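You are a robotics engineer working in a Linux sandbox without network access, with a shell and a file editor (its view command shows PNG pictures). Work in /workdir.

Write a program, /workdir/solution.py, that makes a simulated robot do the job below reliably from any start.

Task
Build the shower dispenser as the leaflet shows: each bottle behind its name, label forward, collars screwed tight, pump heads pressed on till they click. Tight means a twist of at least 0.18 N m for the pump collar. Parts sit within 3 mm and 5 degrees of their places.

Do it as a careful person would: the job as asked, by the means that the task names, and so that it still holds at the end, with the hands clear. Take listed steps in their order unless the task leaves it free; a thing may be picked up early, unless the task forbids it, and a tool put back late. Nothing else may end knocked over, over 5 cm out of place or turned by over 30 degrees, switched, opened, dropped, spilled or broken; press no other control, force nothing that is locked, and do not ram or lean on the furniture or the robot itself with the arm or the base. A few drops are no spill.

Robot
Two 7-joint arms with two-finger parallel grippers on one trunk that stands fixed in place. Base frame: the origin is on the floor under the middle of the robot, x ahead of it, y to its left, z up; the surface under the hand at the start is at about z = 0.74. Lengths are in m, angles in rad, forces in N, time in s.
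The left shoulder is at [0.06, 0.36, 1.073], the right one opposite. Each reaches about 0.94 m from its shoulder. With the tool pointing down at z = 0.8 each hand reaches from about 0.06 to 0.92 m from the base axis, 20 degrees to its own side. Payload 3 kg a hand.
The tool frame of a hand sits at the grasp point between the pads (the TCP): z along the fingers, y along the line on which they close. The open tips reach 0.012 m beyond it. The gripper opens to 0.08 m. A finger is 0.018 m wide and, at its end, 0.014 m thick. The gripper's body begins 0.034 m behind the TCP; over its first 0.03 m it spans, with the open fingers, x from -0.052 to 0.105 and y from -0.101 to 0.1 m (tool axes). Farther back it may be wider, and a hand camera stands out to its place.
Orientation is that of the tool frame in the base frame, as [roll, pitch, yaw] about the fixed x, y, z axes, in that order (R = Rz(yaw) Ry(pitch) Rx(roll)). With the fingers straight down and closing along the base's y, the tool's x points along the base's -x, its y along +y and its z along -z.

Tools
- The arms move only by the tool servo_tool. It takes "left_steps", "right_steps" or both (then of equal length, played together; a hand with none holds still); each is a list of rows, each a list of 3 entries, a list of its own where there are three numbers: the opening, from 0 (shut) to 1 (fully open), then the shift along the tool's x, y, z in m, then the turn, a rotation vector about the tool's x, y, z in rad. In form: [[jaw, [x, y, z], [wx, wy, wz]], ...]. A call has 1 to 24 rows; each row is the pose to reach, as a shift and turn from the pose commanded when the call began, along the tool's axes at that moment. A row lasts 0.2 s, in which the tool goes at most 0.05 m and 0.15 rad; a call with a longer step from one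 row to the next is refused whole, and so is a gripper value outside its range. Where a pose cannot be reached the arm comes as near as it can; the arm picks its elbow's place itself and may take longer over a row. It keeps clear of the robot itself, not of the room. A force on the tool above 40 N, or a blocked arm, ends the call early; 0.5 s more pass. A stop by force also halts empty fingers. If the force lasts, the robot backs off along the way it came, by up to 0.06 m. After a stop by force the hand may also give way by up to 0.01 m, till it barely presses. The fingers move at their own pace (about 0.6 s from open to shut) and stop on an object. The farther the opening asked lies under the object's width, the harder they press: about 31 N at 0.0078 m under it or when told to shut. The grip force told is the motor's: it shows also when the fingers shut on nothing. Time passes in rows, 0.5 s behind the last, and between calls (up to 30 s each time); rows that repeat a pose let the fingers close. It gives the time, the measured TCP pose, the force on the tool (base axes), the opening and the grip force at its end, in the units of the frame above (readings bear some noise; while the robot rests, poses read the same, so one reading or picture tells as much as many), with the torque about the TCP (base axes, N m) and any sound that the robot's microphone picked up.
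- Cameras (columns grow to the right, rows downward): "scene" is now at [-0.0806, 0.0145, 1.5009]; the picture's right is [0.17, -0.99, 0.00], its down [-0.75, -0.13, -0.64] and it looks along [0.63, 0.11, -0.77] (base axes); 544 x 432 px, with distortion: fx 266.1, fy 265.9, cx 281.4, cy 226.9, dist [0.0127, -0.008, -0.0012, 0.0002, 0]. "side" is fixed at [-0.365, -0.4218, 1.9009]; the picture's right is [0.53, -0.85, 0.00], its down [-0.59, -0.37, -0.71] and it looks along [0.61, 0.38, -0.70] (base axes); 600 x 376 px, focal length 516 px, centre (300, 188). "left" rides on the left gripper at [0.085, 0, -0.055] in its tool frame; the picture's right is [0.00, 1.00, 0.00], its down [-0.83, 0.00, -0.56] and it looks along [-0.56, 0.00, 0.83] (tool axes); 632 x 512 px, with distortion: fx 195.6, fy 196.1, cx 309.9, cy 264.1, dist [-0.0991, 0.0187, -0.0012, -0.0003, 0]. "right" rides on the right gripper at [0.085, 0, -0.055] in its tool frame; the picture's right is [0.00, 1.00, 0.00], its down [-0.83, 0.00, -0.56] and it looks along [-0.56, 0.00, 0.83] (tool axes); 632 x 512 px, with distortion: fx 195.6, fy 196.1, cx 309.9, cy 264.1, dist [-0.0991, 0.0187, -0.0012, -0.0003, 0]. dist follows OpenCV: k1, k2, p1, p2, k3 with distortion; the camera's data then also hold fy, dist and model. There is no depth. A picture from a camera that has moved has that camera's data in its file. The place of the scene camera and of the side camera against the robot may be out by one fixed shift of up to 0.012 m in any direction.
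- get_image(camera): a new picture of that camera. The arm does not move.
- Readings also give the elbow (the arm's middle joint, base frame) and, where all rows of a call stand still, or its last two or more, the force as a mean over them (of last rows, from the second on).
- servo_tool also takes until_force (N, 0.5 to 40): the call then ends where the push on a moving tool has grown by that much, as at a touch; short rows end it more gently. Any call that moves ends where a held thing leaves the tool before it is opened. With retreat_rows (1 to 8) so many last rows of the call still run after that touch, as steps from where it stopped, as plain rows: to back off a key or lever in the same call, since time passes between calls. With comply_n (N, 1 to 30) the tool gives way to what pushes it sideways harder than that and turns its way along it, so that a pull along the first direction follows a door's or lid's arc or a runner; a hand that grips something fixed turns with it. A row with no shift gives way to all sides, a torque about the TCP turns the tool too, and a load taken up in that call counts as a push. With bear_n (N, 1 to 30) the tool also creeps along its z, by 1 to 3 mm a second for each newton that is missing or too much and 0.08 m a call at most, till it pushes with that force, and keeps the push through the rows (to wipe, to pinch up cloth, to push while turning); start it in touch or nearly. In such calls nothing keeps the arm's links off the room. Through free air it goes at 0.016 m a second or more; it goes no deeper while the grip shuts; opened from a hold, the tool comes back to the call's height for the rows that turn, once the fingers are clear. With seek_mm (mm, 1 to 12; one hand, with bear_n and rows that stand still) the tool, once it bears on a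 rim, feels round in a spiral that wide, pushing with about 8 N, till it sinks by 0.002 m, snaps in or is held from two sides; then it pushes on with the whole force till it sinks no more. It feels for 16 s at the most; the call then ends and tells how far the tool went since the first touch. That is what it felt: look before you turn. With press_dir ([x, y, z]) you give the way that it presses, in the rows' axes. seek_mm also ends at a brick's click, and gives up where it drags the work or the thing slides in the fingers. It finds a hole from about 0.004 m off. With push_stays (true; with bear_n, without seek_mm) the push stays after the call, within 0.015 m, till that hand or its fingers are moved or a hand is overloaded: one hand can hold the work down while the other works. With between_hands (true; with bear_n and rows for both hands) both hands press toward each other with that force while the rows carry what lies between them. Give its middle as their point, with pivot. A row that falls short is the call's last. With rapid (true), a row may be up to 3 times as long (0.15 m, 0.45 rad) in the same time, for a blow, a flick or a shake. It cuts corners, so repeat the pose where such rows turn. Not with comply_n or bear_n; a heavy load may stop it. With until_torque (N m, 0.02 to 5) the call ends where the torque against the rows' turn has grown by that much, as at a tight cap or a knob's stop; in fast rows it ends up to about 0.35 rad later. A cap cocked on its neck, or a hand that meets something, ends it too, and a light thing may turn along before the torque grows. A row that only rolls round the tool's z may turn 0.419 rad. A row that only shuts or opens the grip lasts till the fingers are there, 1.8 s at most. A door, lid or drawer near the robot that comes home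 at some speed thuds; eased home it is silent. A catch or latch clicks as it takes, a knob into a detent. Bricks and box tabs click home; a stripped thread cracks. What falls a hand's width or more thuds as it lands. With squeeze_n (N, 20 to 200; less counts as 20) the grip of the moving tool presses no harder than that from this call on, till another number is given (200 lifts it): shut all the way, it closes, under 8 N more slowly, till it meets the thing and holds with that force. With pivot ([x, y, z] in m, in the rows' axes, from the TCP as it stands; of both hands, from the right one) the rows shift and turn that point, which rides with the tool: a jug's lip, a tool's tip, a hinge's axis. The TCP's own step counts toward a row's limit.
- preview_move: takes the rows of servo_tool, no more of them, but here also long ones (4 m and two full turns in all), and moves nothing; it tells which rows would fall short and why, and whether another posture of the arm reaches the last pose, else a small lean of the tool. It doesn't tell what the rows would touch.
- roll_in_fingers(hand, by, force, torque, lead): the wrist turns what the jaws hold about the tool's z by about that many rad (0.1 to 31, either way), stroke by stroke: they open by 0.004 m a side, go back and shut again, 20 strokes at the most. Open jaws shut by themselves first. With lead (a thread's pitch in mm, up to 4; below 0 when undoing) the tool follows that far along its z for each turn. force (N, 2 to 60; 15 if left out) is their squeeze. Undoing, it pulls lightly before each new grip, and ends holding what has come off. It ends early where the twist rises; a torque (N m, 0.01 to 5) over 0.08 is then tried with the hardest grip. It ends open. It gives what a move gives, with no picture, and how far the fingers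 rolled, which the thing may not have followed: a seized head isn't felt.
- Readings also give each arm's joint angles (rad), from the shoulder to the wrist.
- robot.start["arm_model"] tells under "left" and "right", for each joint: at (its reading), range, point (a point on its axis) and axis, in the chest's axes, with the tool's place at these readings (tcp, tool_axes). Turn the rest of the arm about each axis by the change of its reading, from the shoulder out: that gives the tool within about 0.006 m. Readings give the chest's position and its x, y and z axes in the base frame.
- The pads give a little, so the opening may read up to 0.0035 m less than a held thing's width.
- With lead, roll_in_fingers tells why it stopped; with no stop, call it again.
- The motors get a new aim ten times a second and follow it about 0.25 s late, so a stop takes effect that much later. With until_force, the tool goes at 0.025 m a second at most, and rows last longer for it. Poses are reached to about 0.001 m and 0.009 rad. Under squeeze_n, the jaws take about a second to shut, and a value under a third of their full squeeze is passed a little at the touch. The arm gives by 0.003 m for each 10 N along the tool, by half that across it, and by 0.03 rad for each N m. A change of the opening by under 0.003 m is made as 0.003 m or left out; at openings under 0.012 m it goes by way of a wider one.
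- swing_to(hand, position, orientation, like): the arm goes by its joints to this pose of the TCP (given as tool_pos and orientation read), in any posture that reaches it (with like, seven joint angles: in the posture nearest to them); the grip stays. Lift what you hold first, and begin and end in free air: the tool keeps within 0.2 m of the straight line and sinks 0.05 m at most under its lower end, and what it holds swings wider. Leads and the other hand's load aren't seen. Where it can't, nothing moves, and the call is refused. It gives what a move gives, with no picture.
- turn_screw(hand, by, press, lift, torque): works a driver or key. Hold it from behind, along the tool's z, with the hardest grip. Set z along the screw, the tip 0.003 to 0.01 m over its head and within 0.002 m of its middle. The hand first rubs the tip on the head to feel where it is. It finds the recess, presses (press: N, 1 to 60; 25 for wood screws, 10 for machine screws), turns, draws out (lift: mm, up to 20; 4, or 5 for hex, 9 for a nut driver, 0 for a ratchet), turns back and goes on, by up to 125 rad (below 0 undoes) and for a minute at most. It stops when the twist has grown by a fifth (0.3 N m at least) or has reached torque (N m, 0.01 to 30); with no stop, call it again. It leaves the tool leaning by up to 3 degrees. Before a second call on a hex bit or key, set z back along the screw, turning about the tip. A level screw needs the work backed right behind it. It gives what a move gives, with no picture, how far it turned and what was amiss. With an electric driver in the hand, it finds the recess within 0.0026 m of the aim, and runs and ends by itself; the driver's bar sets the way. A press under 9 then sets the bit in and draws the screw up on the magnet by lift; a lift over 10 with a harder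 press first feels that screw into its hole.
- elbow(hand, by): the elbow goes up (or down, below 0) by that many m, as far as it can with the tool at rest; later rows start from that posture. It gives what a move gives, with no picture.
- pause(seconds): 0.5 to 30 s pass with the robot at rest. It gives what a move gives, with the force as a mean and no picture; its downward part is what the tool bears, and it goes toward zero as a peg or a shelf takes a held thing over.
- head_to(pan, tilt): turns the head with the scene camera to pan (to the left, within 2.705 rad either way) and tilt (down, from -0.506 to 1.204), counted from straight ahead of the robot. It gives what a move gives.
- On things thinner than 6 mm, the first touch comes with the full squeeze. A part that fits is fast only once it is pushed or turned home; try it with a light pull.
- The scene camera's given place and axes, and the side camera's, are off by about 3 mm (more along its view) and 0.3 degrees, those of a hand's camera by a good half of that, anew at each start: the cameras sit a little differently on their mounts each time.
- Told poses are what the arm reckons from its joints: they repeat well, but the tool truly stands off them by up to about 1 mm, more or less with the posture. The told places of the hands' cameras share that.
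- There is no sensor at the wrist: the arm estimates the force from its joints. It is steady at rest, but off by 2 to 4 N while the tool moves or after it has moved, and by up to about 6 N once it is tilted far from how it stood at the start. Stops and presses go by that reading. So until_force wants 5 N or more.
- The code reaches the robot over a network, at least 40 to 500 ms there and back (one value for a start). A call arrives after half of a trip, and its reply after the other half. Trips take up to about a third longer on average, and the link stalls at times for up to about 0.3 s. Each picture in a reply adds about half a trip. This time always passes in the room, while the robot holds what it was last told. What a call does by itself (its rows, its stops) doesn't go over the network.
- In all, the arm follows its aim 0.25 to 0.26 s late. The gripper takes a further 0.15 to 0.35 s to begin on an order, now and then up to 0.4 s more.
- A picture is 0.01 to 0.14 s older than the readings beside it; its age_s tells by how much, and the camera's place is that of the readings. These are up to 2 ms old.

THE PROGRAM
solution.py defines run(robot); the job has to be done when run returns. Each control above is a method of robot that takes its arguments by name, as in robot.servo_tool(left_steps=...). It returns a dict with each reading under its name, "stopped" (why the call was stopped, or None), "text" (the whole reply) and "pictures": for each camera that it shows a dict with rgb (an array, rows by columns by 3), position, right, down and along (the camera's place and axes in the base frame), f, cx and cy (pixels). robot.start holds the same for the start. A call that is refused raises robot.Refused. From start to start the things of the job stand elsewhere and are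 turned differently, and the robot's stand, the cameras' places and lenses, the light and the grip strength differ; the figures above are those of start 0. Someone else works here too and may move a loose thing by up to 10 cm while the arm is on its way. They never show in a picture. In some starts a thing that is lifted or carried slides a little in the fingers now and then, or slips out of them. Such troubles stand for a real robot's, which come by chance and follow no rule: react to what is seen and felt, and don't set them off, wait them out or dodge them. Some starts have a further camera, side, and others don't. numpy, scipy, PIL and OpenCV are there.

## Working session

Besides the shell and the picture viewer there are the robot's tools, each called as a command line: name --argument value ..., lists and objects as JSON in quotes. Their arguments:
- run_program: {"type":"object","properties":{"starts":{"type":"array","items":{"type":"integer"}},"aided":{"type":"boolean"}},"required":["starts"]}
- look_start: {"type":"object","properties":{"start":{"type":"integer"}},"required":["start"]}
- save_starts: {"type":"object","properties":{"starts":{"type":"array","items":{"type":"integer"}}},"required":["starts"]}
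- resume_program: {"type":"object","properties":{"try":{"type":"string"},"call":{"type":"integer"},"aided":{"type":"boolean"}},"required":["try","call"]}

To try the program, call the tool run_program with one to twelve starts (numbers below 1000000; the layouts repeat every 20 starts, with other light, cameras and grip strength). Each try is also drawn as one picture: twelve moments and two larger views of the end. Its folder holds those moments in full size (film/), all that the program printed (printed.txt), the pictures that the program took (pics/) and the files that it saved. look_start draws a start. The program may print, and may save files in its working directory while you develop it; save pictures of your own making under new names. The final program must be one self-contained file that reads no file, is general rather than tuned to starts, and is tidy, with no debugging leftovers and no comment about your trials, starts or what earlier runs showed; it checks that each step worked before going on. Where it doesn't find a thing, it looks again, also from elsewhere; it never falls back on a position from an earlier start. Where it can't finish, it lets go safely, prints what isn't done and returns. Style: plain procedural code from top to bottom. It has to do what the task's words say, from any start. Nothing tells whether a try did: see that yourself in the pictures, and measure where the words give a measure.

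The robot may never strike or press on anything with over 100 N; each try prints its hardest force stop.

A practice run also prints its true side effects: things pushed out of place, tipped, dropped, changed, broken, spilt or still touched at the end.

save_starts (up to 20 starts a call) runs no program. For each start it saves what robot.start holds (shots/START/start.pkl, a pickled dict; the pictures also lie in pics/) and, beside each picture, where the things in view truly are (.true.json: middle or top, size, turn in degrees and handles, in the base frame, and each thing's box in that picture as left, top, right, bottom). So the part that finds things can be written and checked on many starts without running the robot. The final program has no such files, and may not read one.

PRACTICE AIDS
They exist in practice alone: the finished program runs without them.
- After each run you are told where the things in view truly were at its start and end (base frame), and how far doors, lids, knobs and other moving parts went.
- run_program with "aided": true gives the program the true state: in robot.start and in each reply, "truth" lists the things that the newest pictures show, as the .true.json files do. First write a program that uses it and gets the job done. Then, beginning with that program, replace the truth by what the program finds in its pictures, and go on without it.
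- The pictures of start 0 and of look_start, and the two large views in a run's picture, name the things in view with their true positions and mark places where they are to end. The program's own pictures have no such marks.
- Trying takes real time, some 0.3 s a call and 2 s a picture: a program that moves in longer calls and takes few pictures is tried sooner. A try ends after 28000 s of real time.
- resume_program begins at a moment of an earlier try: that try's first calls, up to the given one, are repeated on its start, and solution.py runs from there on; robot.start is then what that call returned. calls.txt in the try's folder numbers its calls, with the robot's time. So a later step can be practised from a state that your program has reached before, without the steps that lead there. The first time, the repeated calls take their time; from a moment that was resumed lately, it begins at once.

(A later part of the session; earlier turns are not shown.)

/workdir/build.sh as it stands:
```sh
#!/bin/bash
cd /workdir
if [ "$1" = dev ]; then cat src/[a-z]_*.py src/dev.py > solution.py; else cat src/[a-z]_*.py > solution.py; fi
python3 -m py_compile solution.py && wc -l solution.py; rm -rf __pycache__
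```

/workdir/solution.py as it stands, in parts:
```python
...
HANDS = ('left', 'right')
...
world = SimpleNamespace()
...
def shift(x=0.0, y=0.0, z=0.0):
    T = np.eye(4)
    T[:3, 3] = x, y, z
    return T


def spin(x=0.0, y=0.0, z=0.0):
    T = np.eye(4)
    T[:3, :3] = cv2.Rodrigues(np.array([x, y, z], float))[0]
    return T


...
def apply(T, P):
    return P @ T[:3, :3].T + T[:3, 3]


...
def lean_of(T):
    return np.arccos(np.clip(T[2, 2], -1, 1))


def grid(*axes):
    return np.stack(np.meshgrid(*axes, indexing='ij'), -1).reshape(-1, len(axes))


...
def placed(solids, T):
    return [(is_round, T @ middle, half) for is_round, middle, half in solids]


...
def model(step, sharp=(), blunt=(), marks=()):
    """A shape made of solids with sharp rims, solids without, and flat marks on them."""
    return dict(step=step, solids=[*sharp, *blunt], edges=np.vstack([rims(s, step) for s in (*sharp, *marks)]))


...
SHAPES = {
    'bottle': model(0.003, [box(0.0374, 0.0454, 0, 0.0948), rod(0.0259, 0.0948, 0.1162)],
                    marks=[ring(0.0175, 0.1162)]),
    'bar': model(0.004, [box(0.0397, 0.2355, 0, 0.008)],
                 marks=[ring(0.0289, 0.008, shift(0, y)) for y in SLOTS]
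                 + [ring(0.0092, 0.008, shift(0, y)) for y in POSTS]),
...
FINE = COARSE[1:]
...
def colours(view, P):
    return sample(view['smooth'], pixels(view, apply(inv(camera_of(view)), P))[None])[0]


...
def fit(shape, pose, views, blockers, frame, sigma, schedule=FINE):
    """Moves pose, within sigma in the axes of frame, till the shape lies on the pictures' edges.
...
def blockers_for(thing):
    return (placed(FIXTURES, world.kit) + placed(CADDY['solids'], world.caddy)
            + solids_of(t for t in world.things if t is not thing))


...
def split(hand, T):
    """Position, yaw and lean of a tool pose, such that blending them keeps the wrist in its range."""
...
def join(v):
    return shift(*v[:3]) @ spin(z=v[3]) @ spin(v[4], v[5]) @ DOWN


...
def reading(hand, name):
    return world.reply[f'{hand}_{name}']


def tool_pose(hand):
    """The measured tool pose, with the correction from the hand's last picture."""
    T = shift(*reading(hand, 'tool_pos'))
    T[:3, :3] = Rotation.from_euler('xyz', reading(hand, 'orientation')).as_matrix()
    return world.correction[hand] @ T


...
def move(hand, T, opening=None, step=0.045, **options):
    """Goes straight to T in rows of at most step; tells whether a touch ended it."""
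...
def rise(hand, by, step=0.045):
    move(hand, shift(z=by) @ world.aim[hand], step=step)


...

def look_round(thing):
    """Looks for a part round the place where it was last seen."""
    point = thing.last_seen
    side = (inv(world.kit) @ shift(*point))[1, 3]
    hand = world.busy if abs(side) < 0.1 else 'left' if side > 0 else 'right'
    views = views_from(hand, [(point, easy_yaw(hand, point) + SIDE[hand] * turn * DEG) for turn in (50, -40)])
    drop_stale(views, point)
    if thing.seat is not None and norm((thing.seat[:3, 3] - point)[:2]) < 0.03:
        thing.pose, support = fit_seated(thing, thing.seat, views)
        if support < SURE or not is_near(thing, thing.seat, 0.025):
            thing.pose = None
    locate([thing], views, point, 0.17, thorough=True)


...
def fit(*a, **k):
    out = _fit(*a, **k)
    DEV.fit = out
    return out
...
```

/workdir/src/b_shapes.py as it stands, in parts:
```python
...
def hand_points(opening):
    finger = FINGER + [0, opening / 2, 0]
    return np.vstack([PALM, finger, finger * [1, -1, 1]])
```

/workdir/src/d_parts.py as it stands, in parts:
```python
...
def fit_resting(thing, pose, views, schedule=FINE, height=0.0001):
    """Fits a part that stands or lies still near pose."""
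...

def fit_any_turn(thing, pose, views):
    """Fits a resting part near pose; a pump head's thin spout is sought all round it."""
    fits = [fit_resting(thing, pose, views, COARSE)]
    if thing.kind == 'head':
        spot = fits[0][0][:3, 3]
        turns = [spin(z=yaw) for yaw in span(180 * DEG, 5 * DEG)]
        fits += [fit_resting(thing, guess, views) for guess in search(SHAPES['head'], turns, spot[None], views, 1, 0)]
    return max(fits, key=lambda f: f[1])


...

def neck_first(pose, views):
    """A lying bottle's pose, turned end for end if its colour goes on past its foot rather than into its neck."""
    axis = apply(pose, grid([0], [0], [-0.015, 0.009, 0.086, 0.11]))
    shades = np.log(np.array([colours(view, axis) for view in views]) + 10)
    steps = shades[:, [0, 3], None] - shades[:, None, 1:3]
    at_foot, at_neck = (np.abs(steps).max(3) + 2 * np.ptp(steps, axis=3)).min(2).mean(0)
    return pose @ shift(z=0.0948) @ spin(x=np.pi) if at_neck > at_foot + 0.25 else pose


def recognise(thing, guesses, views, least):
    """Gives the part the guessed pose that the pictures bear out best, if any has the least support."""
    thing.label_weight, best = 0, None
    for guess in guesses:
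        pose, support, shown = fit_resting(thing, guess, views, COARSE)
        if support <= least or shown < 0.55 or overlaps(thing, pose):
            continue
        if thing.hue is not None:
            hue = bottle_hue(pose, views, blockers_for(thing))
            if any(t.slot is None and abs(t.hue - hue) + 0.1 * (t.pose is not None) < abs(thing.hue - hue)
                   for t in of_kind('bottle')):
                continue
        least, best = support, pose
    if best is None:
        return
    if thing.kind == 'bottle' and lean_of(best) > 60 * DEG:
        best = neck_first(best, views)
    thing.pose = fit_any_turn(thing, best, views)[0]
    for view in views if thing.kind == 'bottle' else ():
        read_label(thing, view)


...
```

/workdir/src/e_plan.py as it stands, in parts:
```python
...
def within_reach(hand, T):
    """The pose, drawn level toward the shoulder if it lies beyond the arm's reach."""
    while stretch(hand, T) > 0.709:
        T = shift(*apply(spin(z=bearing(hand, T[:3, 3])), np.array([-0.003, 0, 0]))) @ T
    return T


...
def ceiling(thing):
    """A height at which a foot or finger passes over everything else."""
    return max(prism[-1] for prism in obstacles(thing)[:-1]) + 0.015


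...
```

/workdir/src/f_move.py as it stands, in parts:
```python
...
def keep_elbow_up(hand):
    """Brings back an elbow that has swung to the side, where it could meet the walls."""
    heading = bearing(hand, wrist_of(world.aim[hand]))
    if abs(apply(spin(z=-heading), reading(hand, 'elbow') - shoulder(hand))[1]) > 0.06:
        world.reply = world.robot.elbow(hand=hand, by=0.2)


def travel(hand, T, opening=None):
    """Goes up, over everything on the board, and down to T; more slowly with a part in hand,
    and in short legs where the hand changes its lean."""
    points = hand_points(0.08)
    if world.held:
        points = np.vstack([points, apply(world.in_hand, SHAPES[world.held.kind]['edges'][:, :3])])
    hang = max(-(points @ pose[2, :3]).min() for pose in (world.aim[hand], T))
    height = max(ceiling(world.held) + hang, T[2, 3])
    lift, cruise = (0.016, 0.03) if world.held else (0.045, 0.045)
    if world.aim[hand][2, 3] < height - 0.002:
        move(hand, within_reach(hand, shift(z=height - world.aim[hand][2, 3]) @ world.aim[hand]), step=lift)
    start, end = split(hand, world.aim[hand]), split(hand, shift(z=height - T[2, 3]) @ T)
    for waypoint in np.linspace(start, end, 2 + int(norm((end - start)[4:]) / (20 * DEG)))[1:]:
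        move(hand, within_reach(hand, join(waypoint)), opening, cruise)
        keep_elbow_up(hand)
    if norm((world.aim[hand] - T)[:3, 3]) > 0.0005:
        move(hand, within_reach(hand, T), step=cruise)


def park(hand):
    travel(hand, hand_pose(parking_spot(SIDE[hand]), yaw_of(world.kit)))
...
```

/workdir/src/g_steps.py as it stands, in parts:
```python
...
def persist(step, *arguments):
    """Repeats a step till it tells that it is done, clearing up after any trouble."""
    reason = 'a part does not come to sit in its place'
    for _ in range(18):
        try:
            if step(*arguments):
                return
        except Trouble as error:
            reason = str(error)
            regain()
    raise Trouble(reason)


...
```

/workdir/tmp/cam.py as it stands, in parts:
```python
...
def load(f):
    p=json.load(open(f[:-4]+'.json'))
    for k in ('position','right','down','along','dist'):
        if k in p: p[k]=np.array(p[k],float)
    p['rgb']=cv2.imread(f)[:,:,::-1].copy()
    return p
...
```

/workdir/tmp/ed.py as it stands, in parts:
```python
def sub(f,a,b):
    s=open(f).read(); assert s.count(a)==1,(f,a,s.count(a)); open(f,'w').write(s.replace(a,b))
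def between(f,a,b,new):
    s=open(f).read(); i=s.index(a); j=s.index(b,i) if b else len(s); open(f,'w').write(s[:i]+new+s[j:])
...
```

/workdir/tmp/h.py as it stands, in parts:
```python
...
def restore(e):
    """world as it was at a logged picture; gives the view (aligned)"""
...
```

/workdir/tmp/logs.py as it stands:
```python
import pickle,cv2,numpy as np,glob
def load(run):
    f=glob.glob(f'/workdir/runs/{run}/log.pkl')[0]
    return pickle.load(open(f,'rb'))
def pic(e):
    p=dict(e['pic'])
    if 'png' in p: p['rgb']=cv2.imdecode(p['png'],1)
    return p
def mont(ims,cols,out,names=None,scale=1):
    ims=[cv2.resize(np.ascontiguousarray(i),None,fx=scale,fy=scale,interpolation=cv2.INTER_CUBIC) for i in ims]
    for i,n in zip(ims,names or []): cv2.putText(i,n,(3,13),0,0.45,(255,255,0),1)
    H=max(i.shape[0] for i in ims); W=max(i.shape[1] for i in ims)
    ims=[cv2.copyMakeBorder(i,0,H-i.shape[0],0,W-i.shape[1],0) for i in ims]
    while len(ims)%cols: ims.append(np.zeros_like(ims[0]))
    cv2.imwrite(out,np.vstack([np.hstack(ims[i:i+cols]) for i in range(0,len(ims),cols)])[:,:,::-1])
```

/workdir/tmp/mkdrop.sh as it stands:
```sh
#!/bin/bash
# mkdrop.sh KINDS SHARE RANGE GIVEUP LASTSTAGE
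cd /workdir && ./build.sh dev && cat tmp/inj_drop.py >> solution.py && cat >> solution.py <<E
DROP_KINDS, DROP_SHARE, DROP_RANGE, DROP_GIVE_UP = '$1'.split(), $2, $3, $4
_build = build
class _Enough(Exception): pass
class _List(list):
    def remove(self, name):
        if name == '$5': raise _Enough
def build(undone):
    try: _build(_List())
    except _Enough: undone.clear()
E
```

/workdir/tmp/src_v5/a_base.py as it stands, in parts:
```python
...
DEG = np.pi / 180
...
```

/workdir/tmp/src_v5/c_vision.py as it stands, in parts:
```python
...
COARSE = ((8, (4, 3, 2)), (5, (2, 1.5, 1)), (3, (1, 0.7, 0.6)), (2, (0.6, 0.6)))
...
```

View /workdir/tmp/m.png

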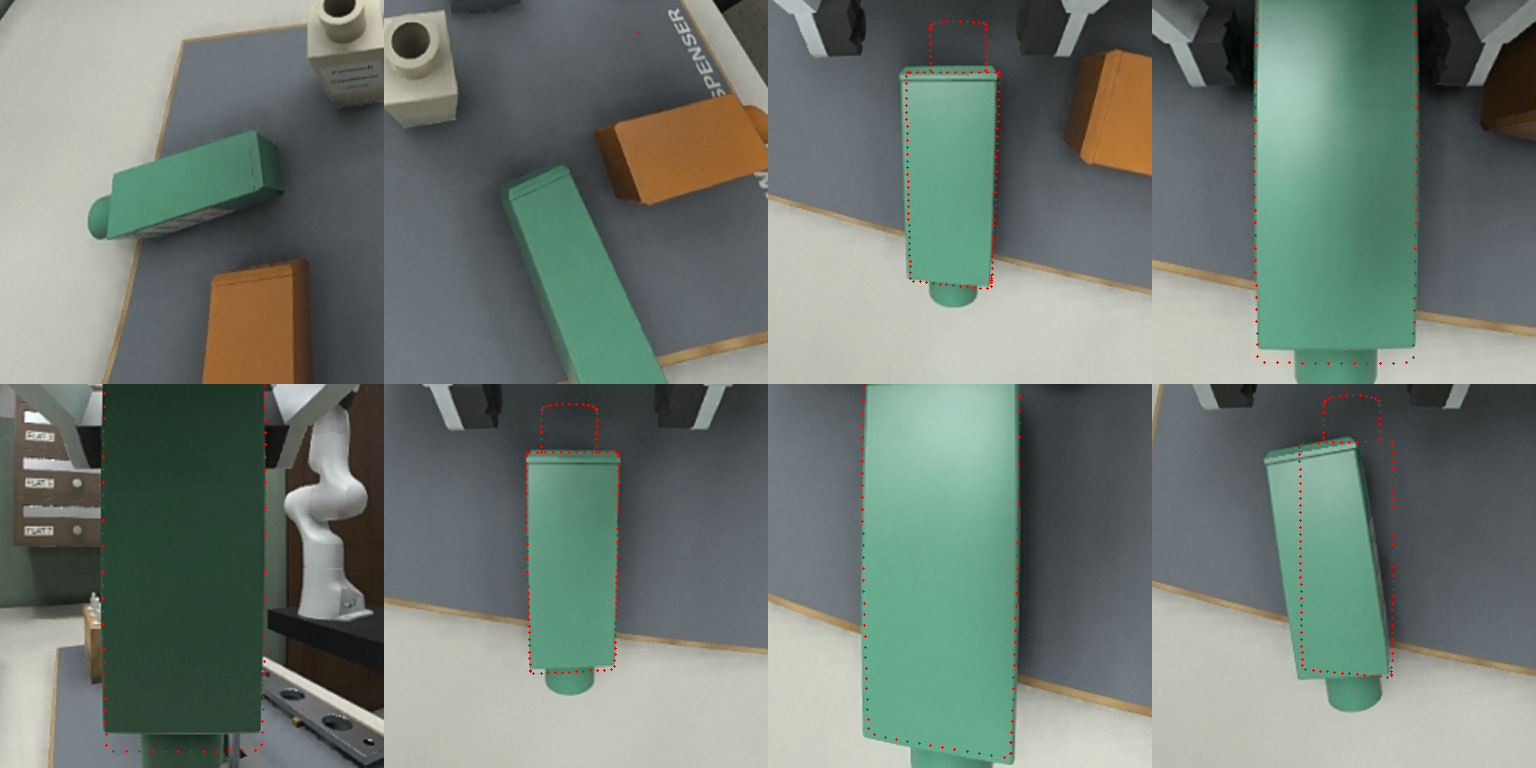

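```bash
cd /workdir/tmp; cat > t47.py <<'E'
from h import *
BODY,NECK=SHAPES['bottle']['solids']
NM=dict(model(0.002,[NECK]))
def edge(pose,views,bl):
    _,s,sh=fit(NM,pose,views,bl+placed([BODY],pose),pose@shift(z=.1),[.0003]*3+[1e-4]*3,FINE[1:]); return s
def col(pose, views):
    axis = apply(pose, grid([0], [0], [-0.015, 0.009, 0.086, 0.11]))
    shades = np.log(np.array([colours(view, axis) for view in views]) + 10)
    steps = shades[:, [0, 3], None] - shades[:, None, 1:3]
    a,b = (np.abs(steps).max(3) + 2 * np.ptp(steps, axis=3)).min(2).mean(0); return a-b
out={'round':[],'hover':[]}
for d in sorted(glob.glob('/workdir/runs/03[7-9]_*')+glob.glob('/workdir/runs/04*')):
    run=d.split('/')[-1]
    try: L=load(run)
    except Exception: continue
    P=[e for e in L if 'pic' in e]
    for i,e in enumerate(P):
        kind='round' if 'look_round' in e['tag'] and 'look_round' in P[i-1]['tag'] and i+1<len(P) else 'hover' if i+1<len(P) and P[i+1]['tag'].endswith('pick/pick') else None
        if not kind: continue
        for j,t in enumerate(P[i+1]['things']):
            if t['kind']!='bottle' or t['pose'] is None or lean_of(t['pose'])<1: continue
            if kind=='round' and e['things'][j]['pose'] is not None: continue
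            pose=t['pose']; o=pose@shift(z=.0948)@spin(x=np.pi)
            if kind=='hover' and norm((apply(pose,np.array([0,0,.06]))-e['T'][:3,3])[:2])>.07: continue
            views=[restore(x) for x in ([P[i-1],e] if kind=='round' else [e])]
            ds=[min(norm((apply(p,np.array([0,0,.058]))-x['centre'])[:2]) for x in e['truth'] if 'bottle' in x['name']) for p in (pose,o)]
            if min(ds)>.008: continue
            if ds[1]<ds[0]: pose,o=o,pose
            bl=blockers_for(world.things[j])
            out[kind].append((round(edge(pose,views,bl)-edge(o,views,bl),2),round(float(col(pose,views)),2),run[:3]+run[-3:],e['n']))
for k,v in out.items():
    print(k,len(v)); print(' worst edge',*['%.2f/%.2f %s#%d'%x for x in sorted(v)[:7]]); print(' worst colour',*['%.2f/%.2f %s#%d'%x for x in sorted(v,key=lambda x:x[1])[:7]]); print(' medians',np.median([x[:2] for x in v],axis=0))
E
timeout 560 python3 t47.py; cat resume.py | head -30
cd /workdir; ./build.sh >/dev/null; cat >> solution.py <<'E'


def run(robot):
    vars(world).update(robot=robot, reply=robot.start, held=None, fast=False)
    world.correction = {hand: np.eye(4) for hand in HANDS}
    world.opening = {hand: 0.05 for hand in HANDS}
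    world.reply = robot.pause(seconds=0.5)
    world.aim = {hand: tool_pose(hand) for hand in HANDS}
    def show(tag): print(tag, np.round(reading('left', 'elbow'), 3), np.round(reading('left', 'joint angles'), 2))
    show('start')
    rise('left', 0.037); show('risen')
    start = split('left', world.aim['left'])
    for w in np.linspace(start, start * [1, 1, 1, 1, 0, 0], 6)[1:]:
        move('left', join(w), None, 0.045); show('unlean')
E
```

```text
round 24
 worst edge 0.19/0.71 043339#67 0.20/0.26 038321#64 0.34/0.81 038325#46 0.36/0.77 042325#67 0.48/0.88 043337#43 0.51/1.22 041328#44 0.58/2.06 042329#87
 worst colour 0.75/-0.59 043335#43 0.66/-0.02 043335#443 0.20/0.26 038321#64 0.68/0.40 042329#232 0.67/0.62 038324#87 0.87/0.68 042324#64 0.19/0.71 043339#67
 medians [0.67 0.86]
hover 46
 worst edge 0.24/1.16 043335#370 0.25/1.08 043335#110 0.34/0.76 042333#147 0.41/0.41 042329#169 0.45/1.22 043335#418 0.50/0.78 042329#412 0.53/-0.27 043338#141
 worst colour 0.84/-2.39 038323#163 0.79/-1.31 041328#117 0.77/-1.26 043337#92 0.84/-1.21 042324#146 0.84/-1.10 043335#475 0.85/-0.72 043339#146 0.72/-0.64 043335#450
 medians [0.68 0.32]
"""resume.py RUN CALL experiment.py : builds a solution.py that restores the world at that call and runs experiment(robot)"""
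import sys,base64,glob
sys.path.insert(0,'/workdir/tmp')
from logs import *
run,n,exp=sys.argv[1],int(sys.argv[2]),sys.argv[3]
L=load(run); P=[e for e in L if 'pic' in e]
e=[e for e in P if e['n']<=n][-1]; nxt=([x for x in P if x['n']>n] or [e])[0]
def plain(x):
    if isinstance(x,np.ndarray): return ('A',x.tolist())
    if isinstance(x,dict): return {k:plain(v) for k,v in x.items()}
    if isinstance(x,list): return [plain(v) for v in x]
    if isinstance(x,np.generic): return x.item()
    return x
S=plain({k:e.get(k) for k in('kit','caddy','mount','bias','things','held','in_hand','hand','origin')})
src=''.join(open(f).read() for f in sorted(glob.glob('/workdir/src/[a-z]_*.py')))+open('/workdir/src/dev.py').read()
src+='''
STATE=%r
def unplain(x):
    if isinstance(x,tuple): return np.array(x[1])
    if isinstance(x,dict): return {k:unplain(v) for k,v in x.items()}
    if isinstance(x,list): return [unplain(v) for v in x]
    return x
def _run(robot):
    S=unplain(STATE); DEV.calls=%d
    r=robot.pause(seconds=0.5)
    things=[SimpleNamespace(**{'seat':None,**t,'tried':[]}) for t in S['things']]
    bias=S['bias'] or {h:np.eye(4) for h in HANDS}
    vars(world).update(robot=robot,reply=r,kit=S['kit'],caddy=S['kit'] if S['caddy'] is None else S['caddy'],busy=S['hand'],mount=S['mount'],bias=bias,correction=dict(bias),things=things,in_hand=S['in_hand'],origin=S['origin'],fast=False,width=r[S['hand']+'_opening'],
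        held=next((t for t,h in zip(things,S['held']) if h),None),opening={h:0 if r[h+'_grip_force']>5 else r[h+'_opening'] for h in HANDS})
    world.aim={h:tool_pose(h) for h in HANDS}
```

resume_program --try "043_start338" --call 162

```text
start 338: the program ran to its end; ended at 300 s after 7 calls; force stops 0; side effects: none; picture: runs/044_start338/film.png
truly, at the start (base frame, m): locking bar middle [0.47, -0.05, 0.764], turned -90.0 degrees; square shampoo bottle middle [0.57, 0.2, 0.81], turned -90.0 degrees; dispenser pump middle [0.67, -0.23, 0.808], turned -90.0 degrees; square conditioner bottle middle [0.67, 0.13, 0.81], turned -90.0 degrees; dispenser pump middle [0.67, -0.29, 0.808], turned -90.0 degrees; square shower gel bottle middle [0.686, 0.236, 0.81], turned -179.0 degrees; dispenser pump middle [0.67, -0.35, 0.808], turned -90.0 degrees; pump collar middle [0.58, -0.225, 0.759], turned -90.0 degrees; pump head middle [0.486, -0.225, 0.761], turned -90.0 degrees; pump collar middle [0.58, -0.291, 0.759], turned -90.0 degrees; pump head middle [0.486, -0.291, 0.761], turned -90.0 degrees; pump collar middle [0.576, -0.376, 0.759], turned 164.0 degrees; pump head middle [0.506, -0.362, 0.761], turned 164.0 degrees; letter flap of flat 8 middle [0.442, -0.646, 1.04], turned to -0.0 degrees (shut 0.0, open 80.0); letter box door of flat 8 middle [0.442, -0.646, 1.007], turned to 0.0 degrees (shut 0.0, open 88.0); letter box door of flat 6 middle [0.442, -0.646, 1.132], turned to 0.0 degrees (shut 0.0, open 88.0)
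truly, at the end (base frame, m): locking bar middle [0.47, -0.05, 0.764], turned -90.0 degrees; square shampoo bottle middle [0.593, 0.15, 0.81], turned 171.0 degrees; dispenser pump middle [0.67, -0.23, 0.808], turned -90.0 degrees; square conditioner bottle middle [0.61, -0.05, 0.817], turned -90.0 degrees; dispenser pump middle [0.67, -0.29, 0.808], turned -90.0 degrees; square shower gel bottle middle [0.61, -0.119, 0.817], turned -90.0 degrees; dispenser pump middle [0.67, -0.35, 0.808], turned -90.0 degrees; pump collar middle [0.58, -0.225, 0.759], turned -90.0 degrees; pump head middle [0.486, -0.225, 0.761], turned -90.0 degrees; pump collar middle [0.58, -0.291, 0.759], turned -90.0 degrees; pump head middle [0.486, -0.291, 0.761], turned -90.0 degrees; pump collar middle [0.576, -0.376, 0.759], turned 164.0 degrees; pump head middle [0.506, -0.362, 0.761], turned 164.0 degrees; dispenser caddy middle [0.61, -0.05, 0.817], turned -90.0 degrees; grey work board middle [0.58, -0.05, 0.786], turned -90.0 degrees; letter flap of flat 8 middle [0.442, -0.646, 1.04], turned to -0.0 degrees (shut 0.0, open 80.0)
truly, parts that move: letter flap of flat 8 turns from 0 (shut) to 80 (open) degrees: -0 at the start, -0 to -0 on the way, -0 at the end; letter box door of flat 8 turns from 0 (shut) to 88 (open) degrees: 0 at the start, 0 to 0 on the way, 0 at the end; letter box door of flat 6 turns from 0 (shut) to 88 (open) degrees: 0 at the start, 0 to 0 on the way, 0 at the end; letter box lock of flat 7 turns from 0 (shut) to 90 (open) degrees: 0 at the start, 0 to 0 on the way, 0 at the end; letter flap of flat 7 turns from 0 (shut) to 80 (open) degrees: -0 at the start, -0 to -0 on the way, -0 at the end
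start [0.221 0.327 1.355] [ 0.18  0.27  0.03  2.26 -1.64 -0.01  1.62]
risen [0.191 0.334 1.371] [ 0.13  0.17  0.1   2.37 -1.2   0.01  1.2 ]
unlean [0.186 0.342 1.374] [-0.14  0.15  0.45  2.41 -0.66  0.14  0.68]
unlean [0.186 0.343 1.374] [-0.22  0.16  0.57  2.37 -0.4   0.29  0.46]
unlean [0.191 0.344 1.372] [-0.25  0.18  0.62  2.3  -0.29  0.47  0.36]
unlean [0.2   0.345 1.368] [-0.24  0.22  0.63  2.21 -0.24  0.65  0.32]
unlean [0.214 0.347 1.361] [-0.24  0.26  0.63  2.12 -0.21  0.82  0.29]
```

```bash
cd /workdir/tmp && python3 - <<'E'
from ed import *
between(D,"def neck_first(pose, views):","def recognise(","")
sub(D,"""    if thing.kind == 'bottle' and lean_of(best) > 60 * DEG:
        best = neck_first(best, views)
""","")
between(D,"def fit_any_turn(thing, pose, views):","    if thing.kind == 'head':\n        spot",'''def neck_support(bottle, pose, views):
    """How well the pictures bear out a neck where a bottle at pose has it."""
    body, neck = SHAPES['bottle']['solids']
    return fit(model(0.002, [neck]), pose, views, blockers_for(bottle) + placed([body], pose), pose @ neck[1],
               [0.0003] * 3 + [0.0001] * 3, FINE[1:])[1]


def fit_any_turn(thing, pose, views):
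    """Fits a resting part near pose; a lying bottle's neck is sought at both ends, and a pump head's thin spout
    all round it."""
    fits = [fit_resting(thing, pose, views, COARSE)]
    if thing.kind == 'bottle' and lean_of(pose) > 60 * DEG:
        end_for_end = fits[0][0] @ shift(z=0.0948) @ spin(x=np.pi)
        if neck_support(thing, end_for_end, views) > neck_support(thing, fits[0][0], views) + 0.15:
            return fit_resting(thing, end_for_end, views, COARSE)
''')
between(F,"def travel(hand, T, opening=None):","    if norm((world.aim[hand] - T)[:3, 3]) > 0.0005:",'''def travel(hand, T, opening=None):
    """Goes up, over everything on the board, and down to T; more slowly with a part in hand.
    A hand that leans far is set upright while it turns, or the elbow would swing out."""
    points = hand_points(0.08)
    if world.held:
        points = np.vstack([points, apply(world.in_hand, SHAPES[world.held.kind]['edges'][:, :3])])
    route = [split(hand, world.aim[hand]), split(hand, T)]
    if max(norm(stop[4:]) for stop in route) > 27 * DEG and norm((route[1] - route[0])[3:]) > 10 * DEG:
        route[1:1] = [np.r_[stop[:4], 0, 0] for stop in route]
    hang = max(-(points @ join(stop)[2, :3]).min() for stop in route)
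    height = max(ceiling(world.held) + hang, T[2, 3])
    lift, cruise = (0.016, 0.03) if world.held else (0.045, 0.045)
    if world.aim[hand][2, 3] < height - 0.002:
        move(hand, within_reach(hand, shift(z=height - world.aim[hand][2, 3]) @ world.aim[hand]), step=lift)
    for start, end in zip(route, route[1:]):
        for waypoint in np.linspace(start, end, 2 + int(norm((end - start)[4:]) / (20 * DEG)))[1:]:
            waypoint[2] = height
            move(hand, within_reach(hand, join(waypoint)), opening, cruise)
            keep_elbow_up(hand)
''')
sub(G,"for _ in range(18):","for _ in range(24):")
E
grep -n "fit_any_turn" -A14 ../src/d_parts.py | sed -n 1,16p; python3 t40.py '043_start335' m1; cd ..; tmp/mkdrop.sh 'bottle' 0.5 '(0.05, 0.6)' 1 'bottles'
```

```text
63:def fit_any_turn(thing, pose, views):
64-    """Fits a resting part near pose; a lying bottle's neck is sought at both ends, and a pump head's thin spout
65-    all round it."""
66-    fits = [fit_resting(thing, pose, views, COARSE)]
67-    if thing.kind == 'bottle' and lean_of(pose) > 60 * DEG:
68-        end_for_end = fits[0][0] @ shift(z=0.0948) @ spin(x=np.pi)
69-        if neck_support(thing, end_for_end, views) > neck_support(thing, fits[0][0], views) + 0.15:
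70-            return fit_resting(thing, end_for_end, views, COARSE)
71-    if thing.kind == 'head':
72-        spot = fits[0][0][:3, 3]
73-        turns = [spin(z=yaw) for yaw in span(180 * DEG, 5 * DEG)]
74-        fits += [fit_resting(thing, guess, views) for guess in search(SHAPES['head'], turns, spot[None], views, 1, 0)]
75-    return max(fits, key=lambda f: f[1])
76-
77-
--
043_start335 40 bottle [ -7. 303.  22.] yaw -169 lean 89 sup 0.67 shown 1.69 lab 0.0 6s [(array([-117.,  249.,   19.]), -89.0, 90), (array([-10., 303.,  23.]), -6.0, 90)]
043_start335 203 bottle [-95. 265.  17.] yaw 137 lean 90 sup 0.71 shown 2.38 lab 1.7 6s [(array([-101.,  262.,   19.]), -37.0, 90), (array([-11., 307.,  23.]), -8.0, 90)]
043_start335 230 bottle [-108.  189.   18.] yaw 43 lean 89 sup 0.84 shown 2.37 lab 1.7 6s [(array([-113.,  187.,   19.]), -30.0, 90), (array([-11., 307.,  23.]), -9.0, 90)]
043_start335 440 bottle [ -0. 310.  22.] yaw -161 lean 88 sup 0.74 shown 2.20 lab 0.0 6s [(array([ -4., 310.,  23.]), -9.0, 90)]
1803 solution.py
```

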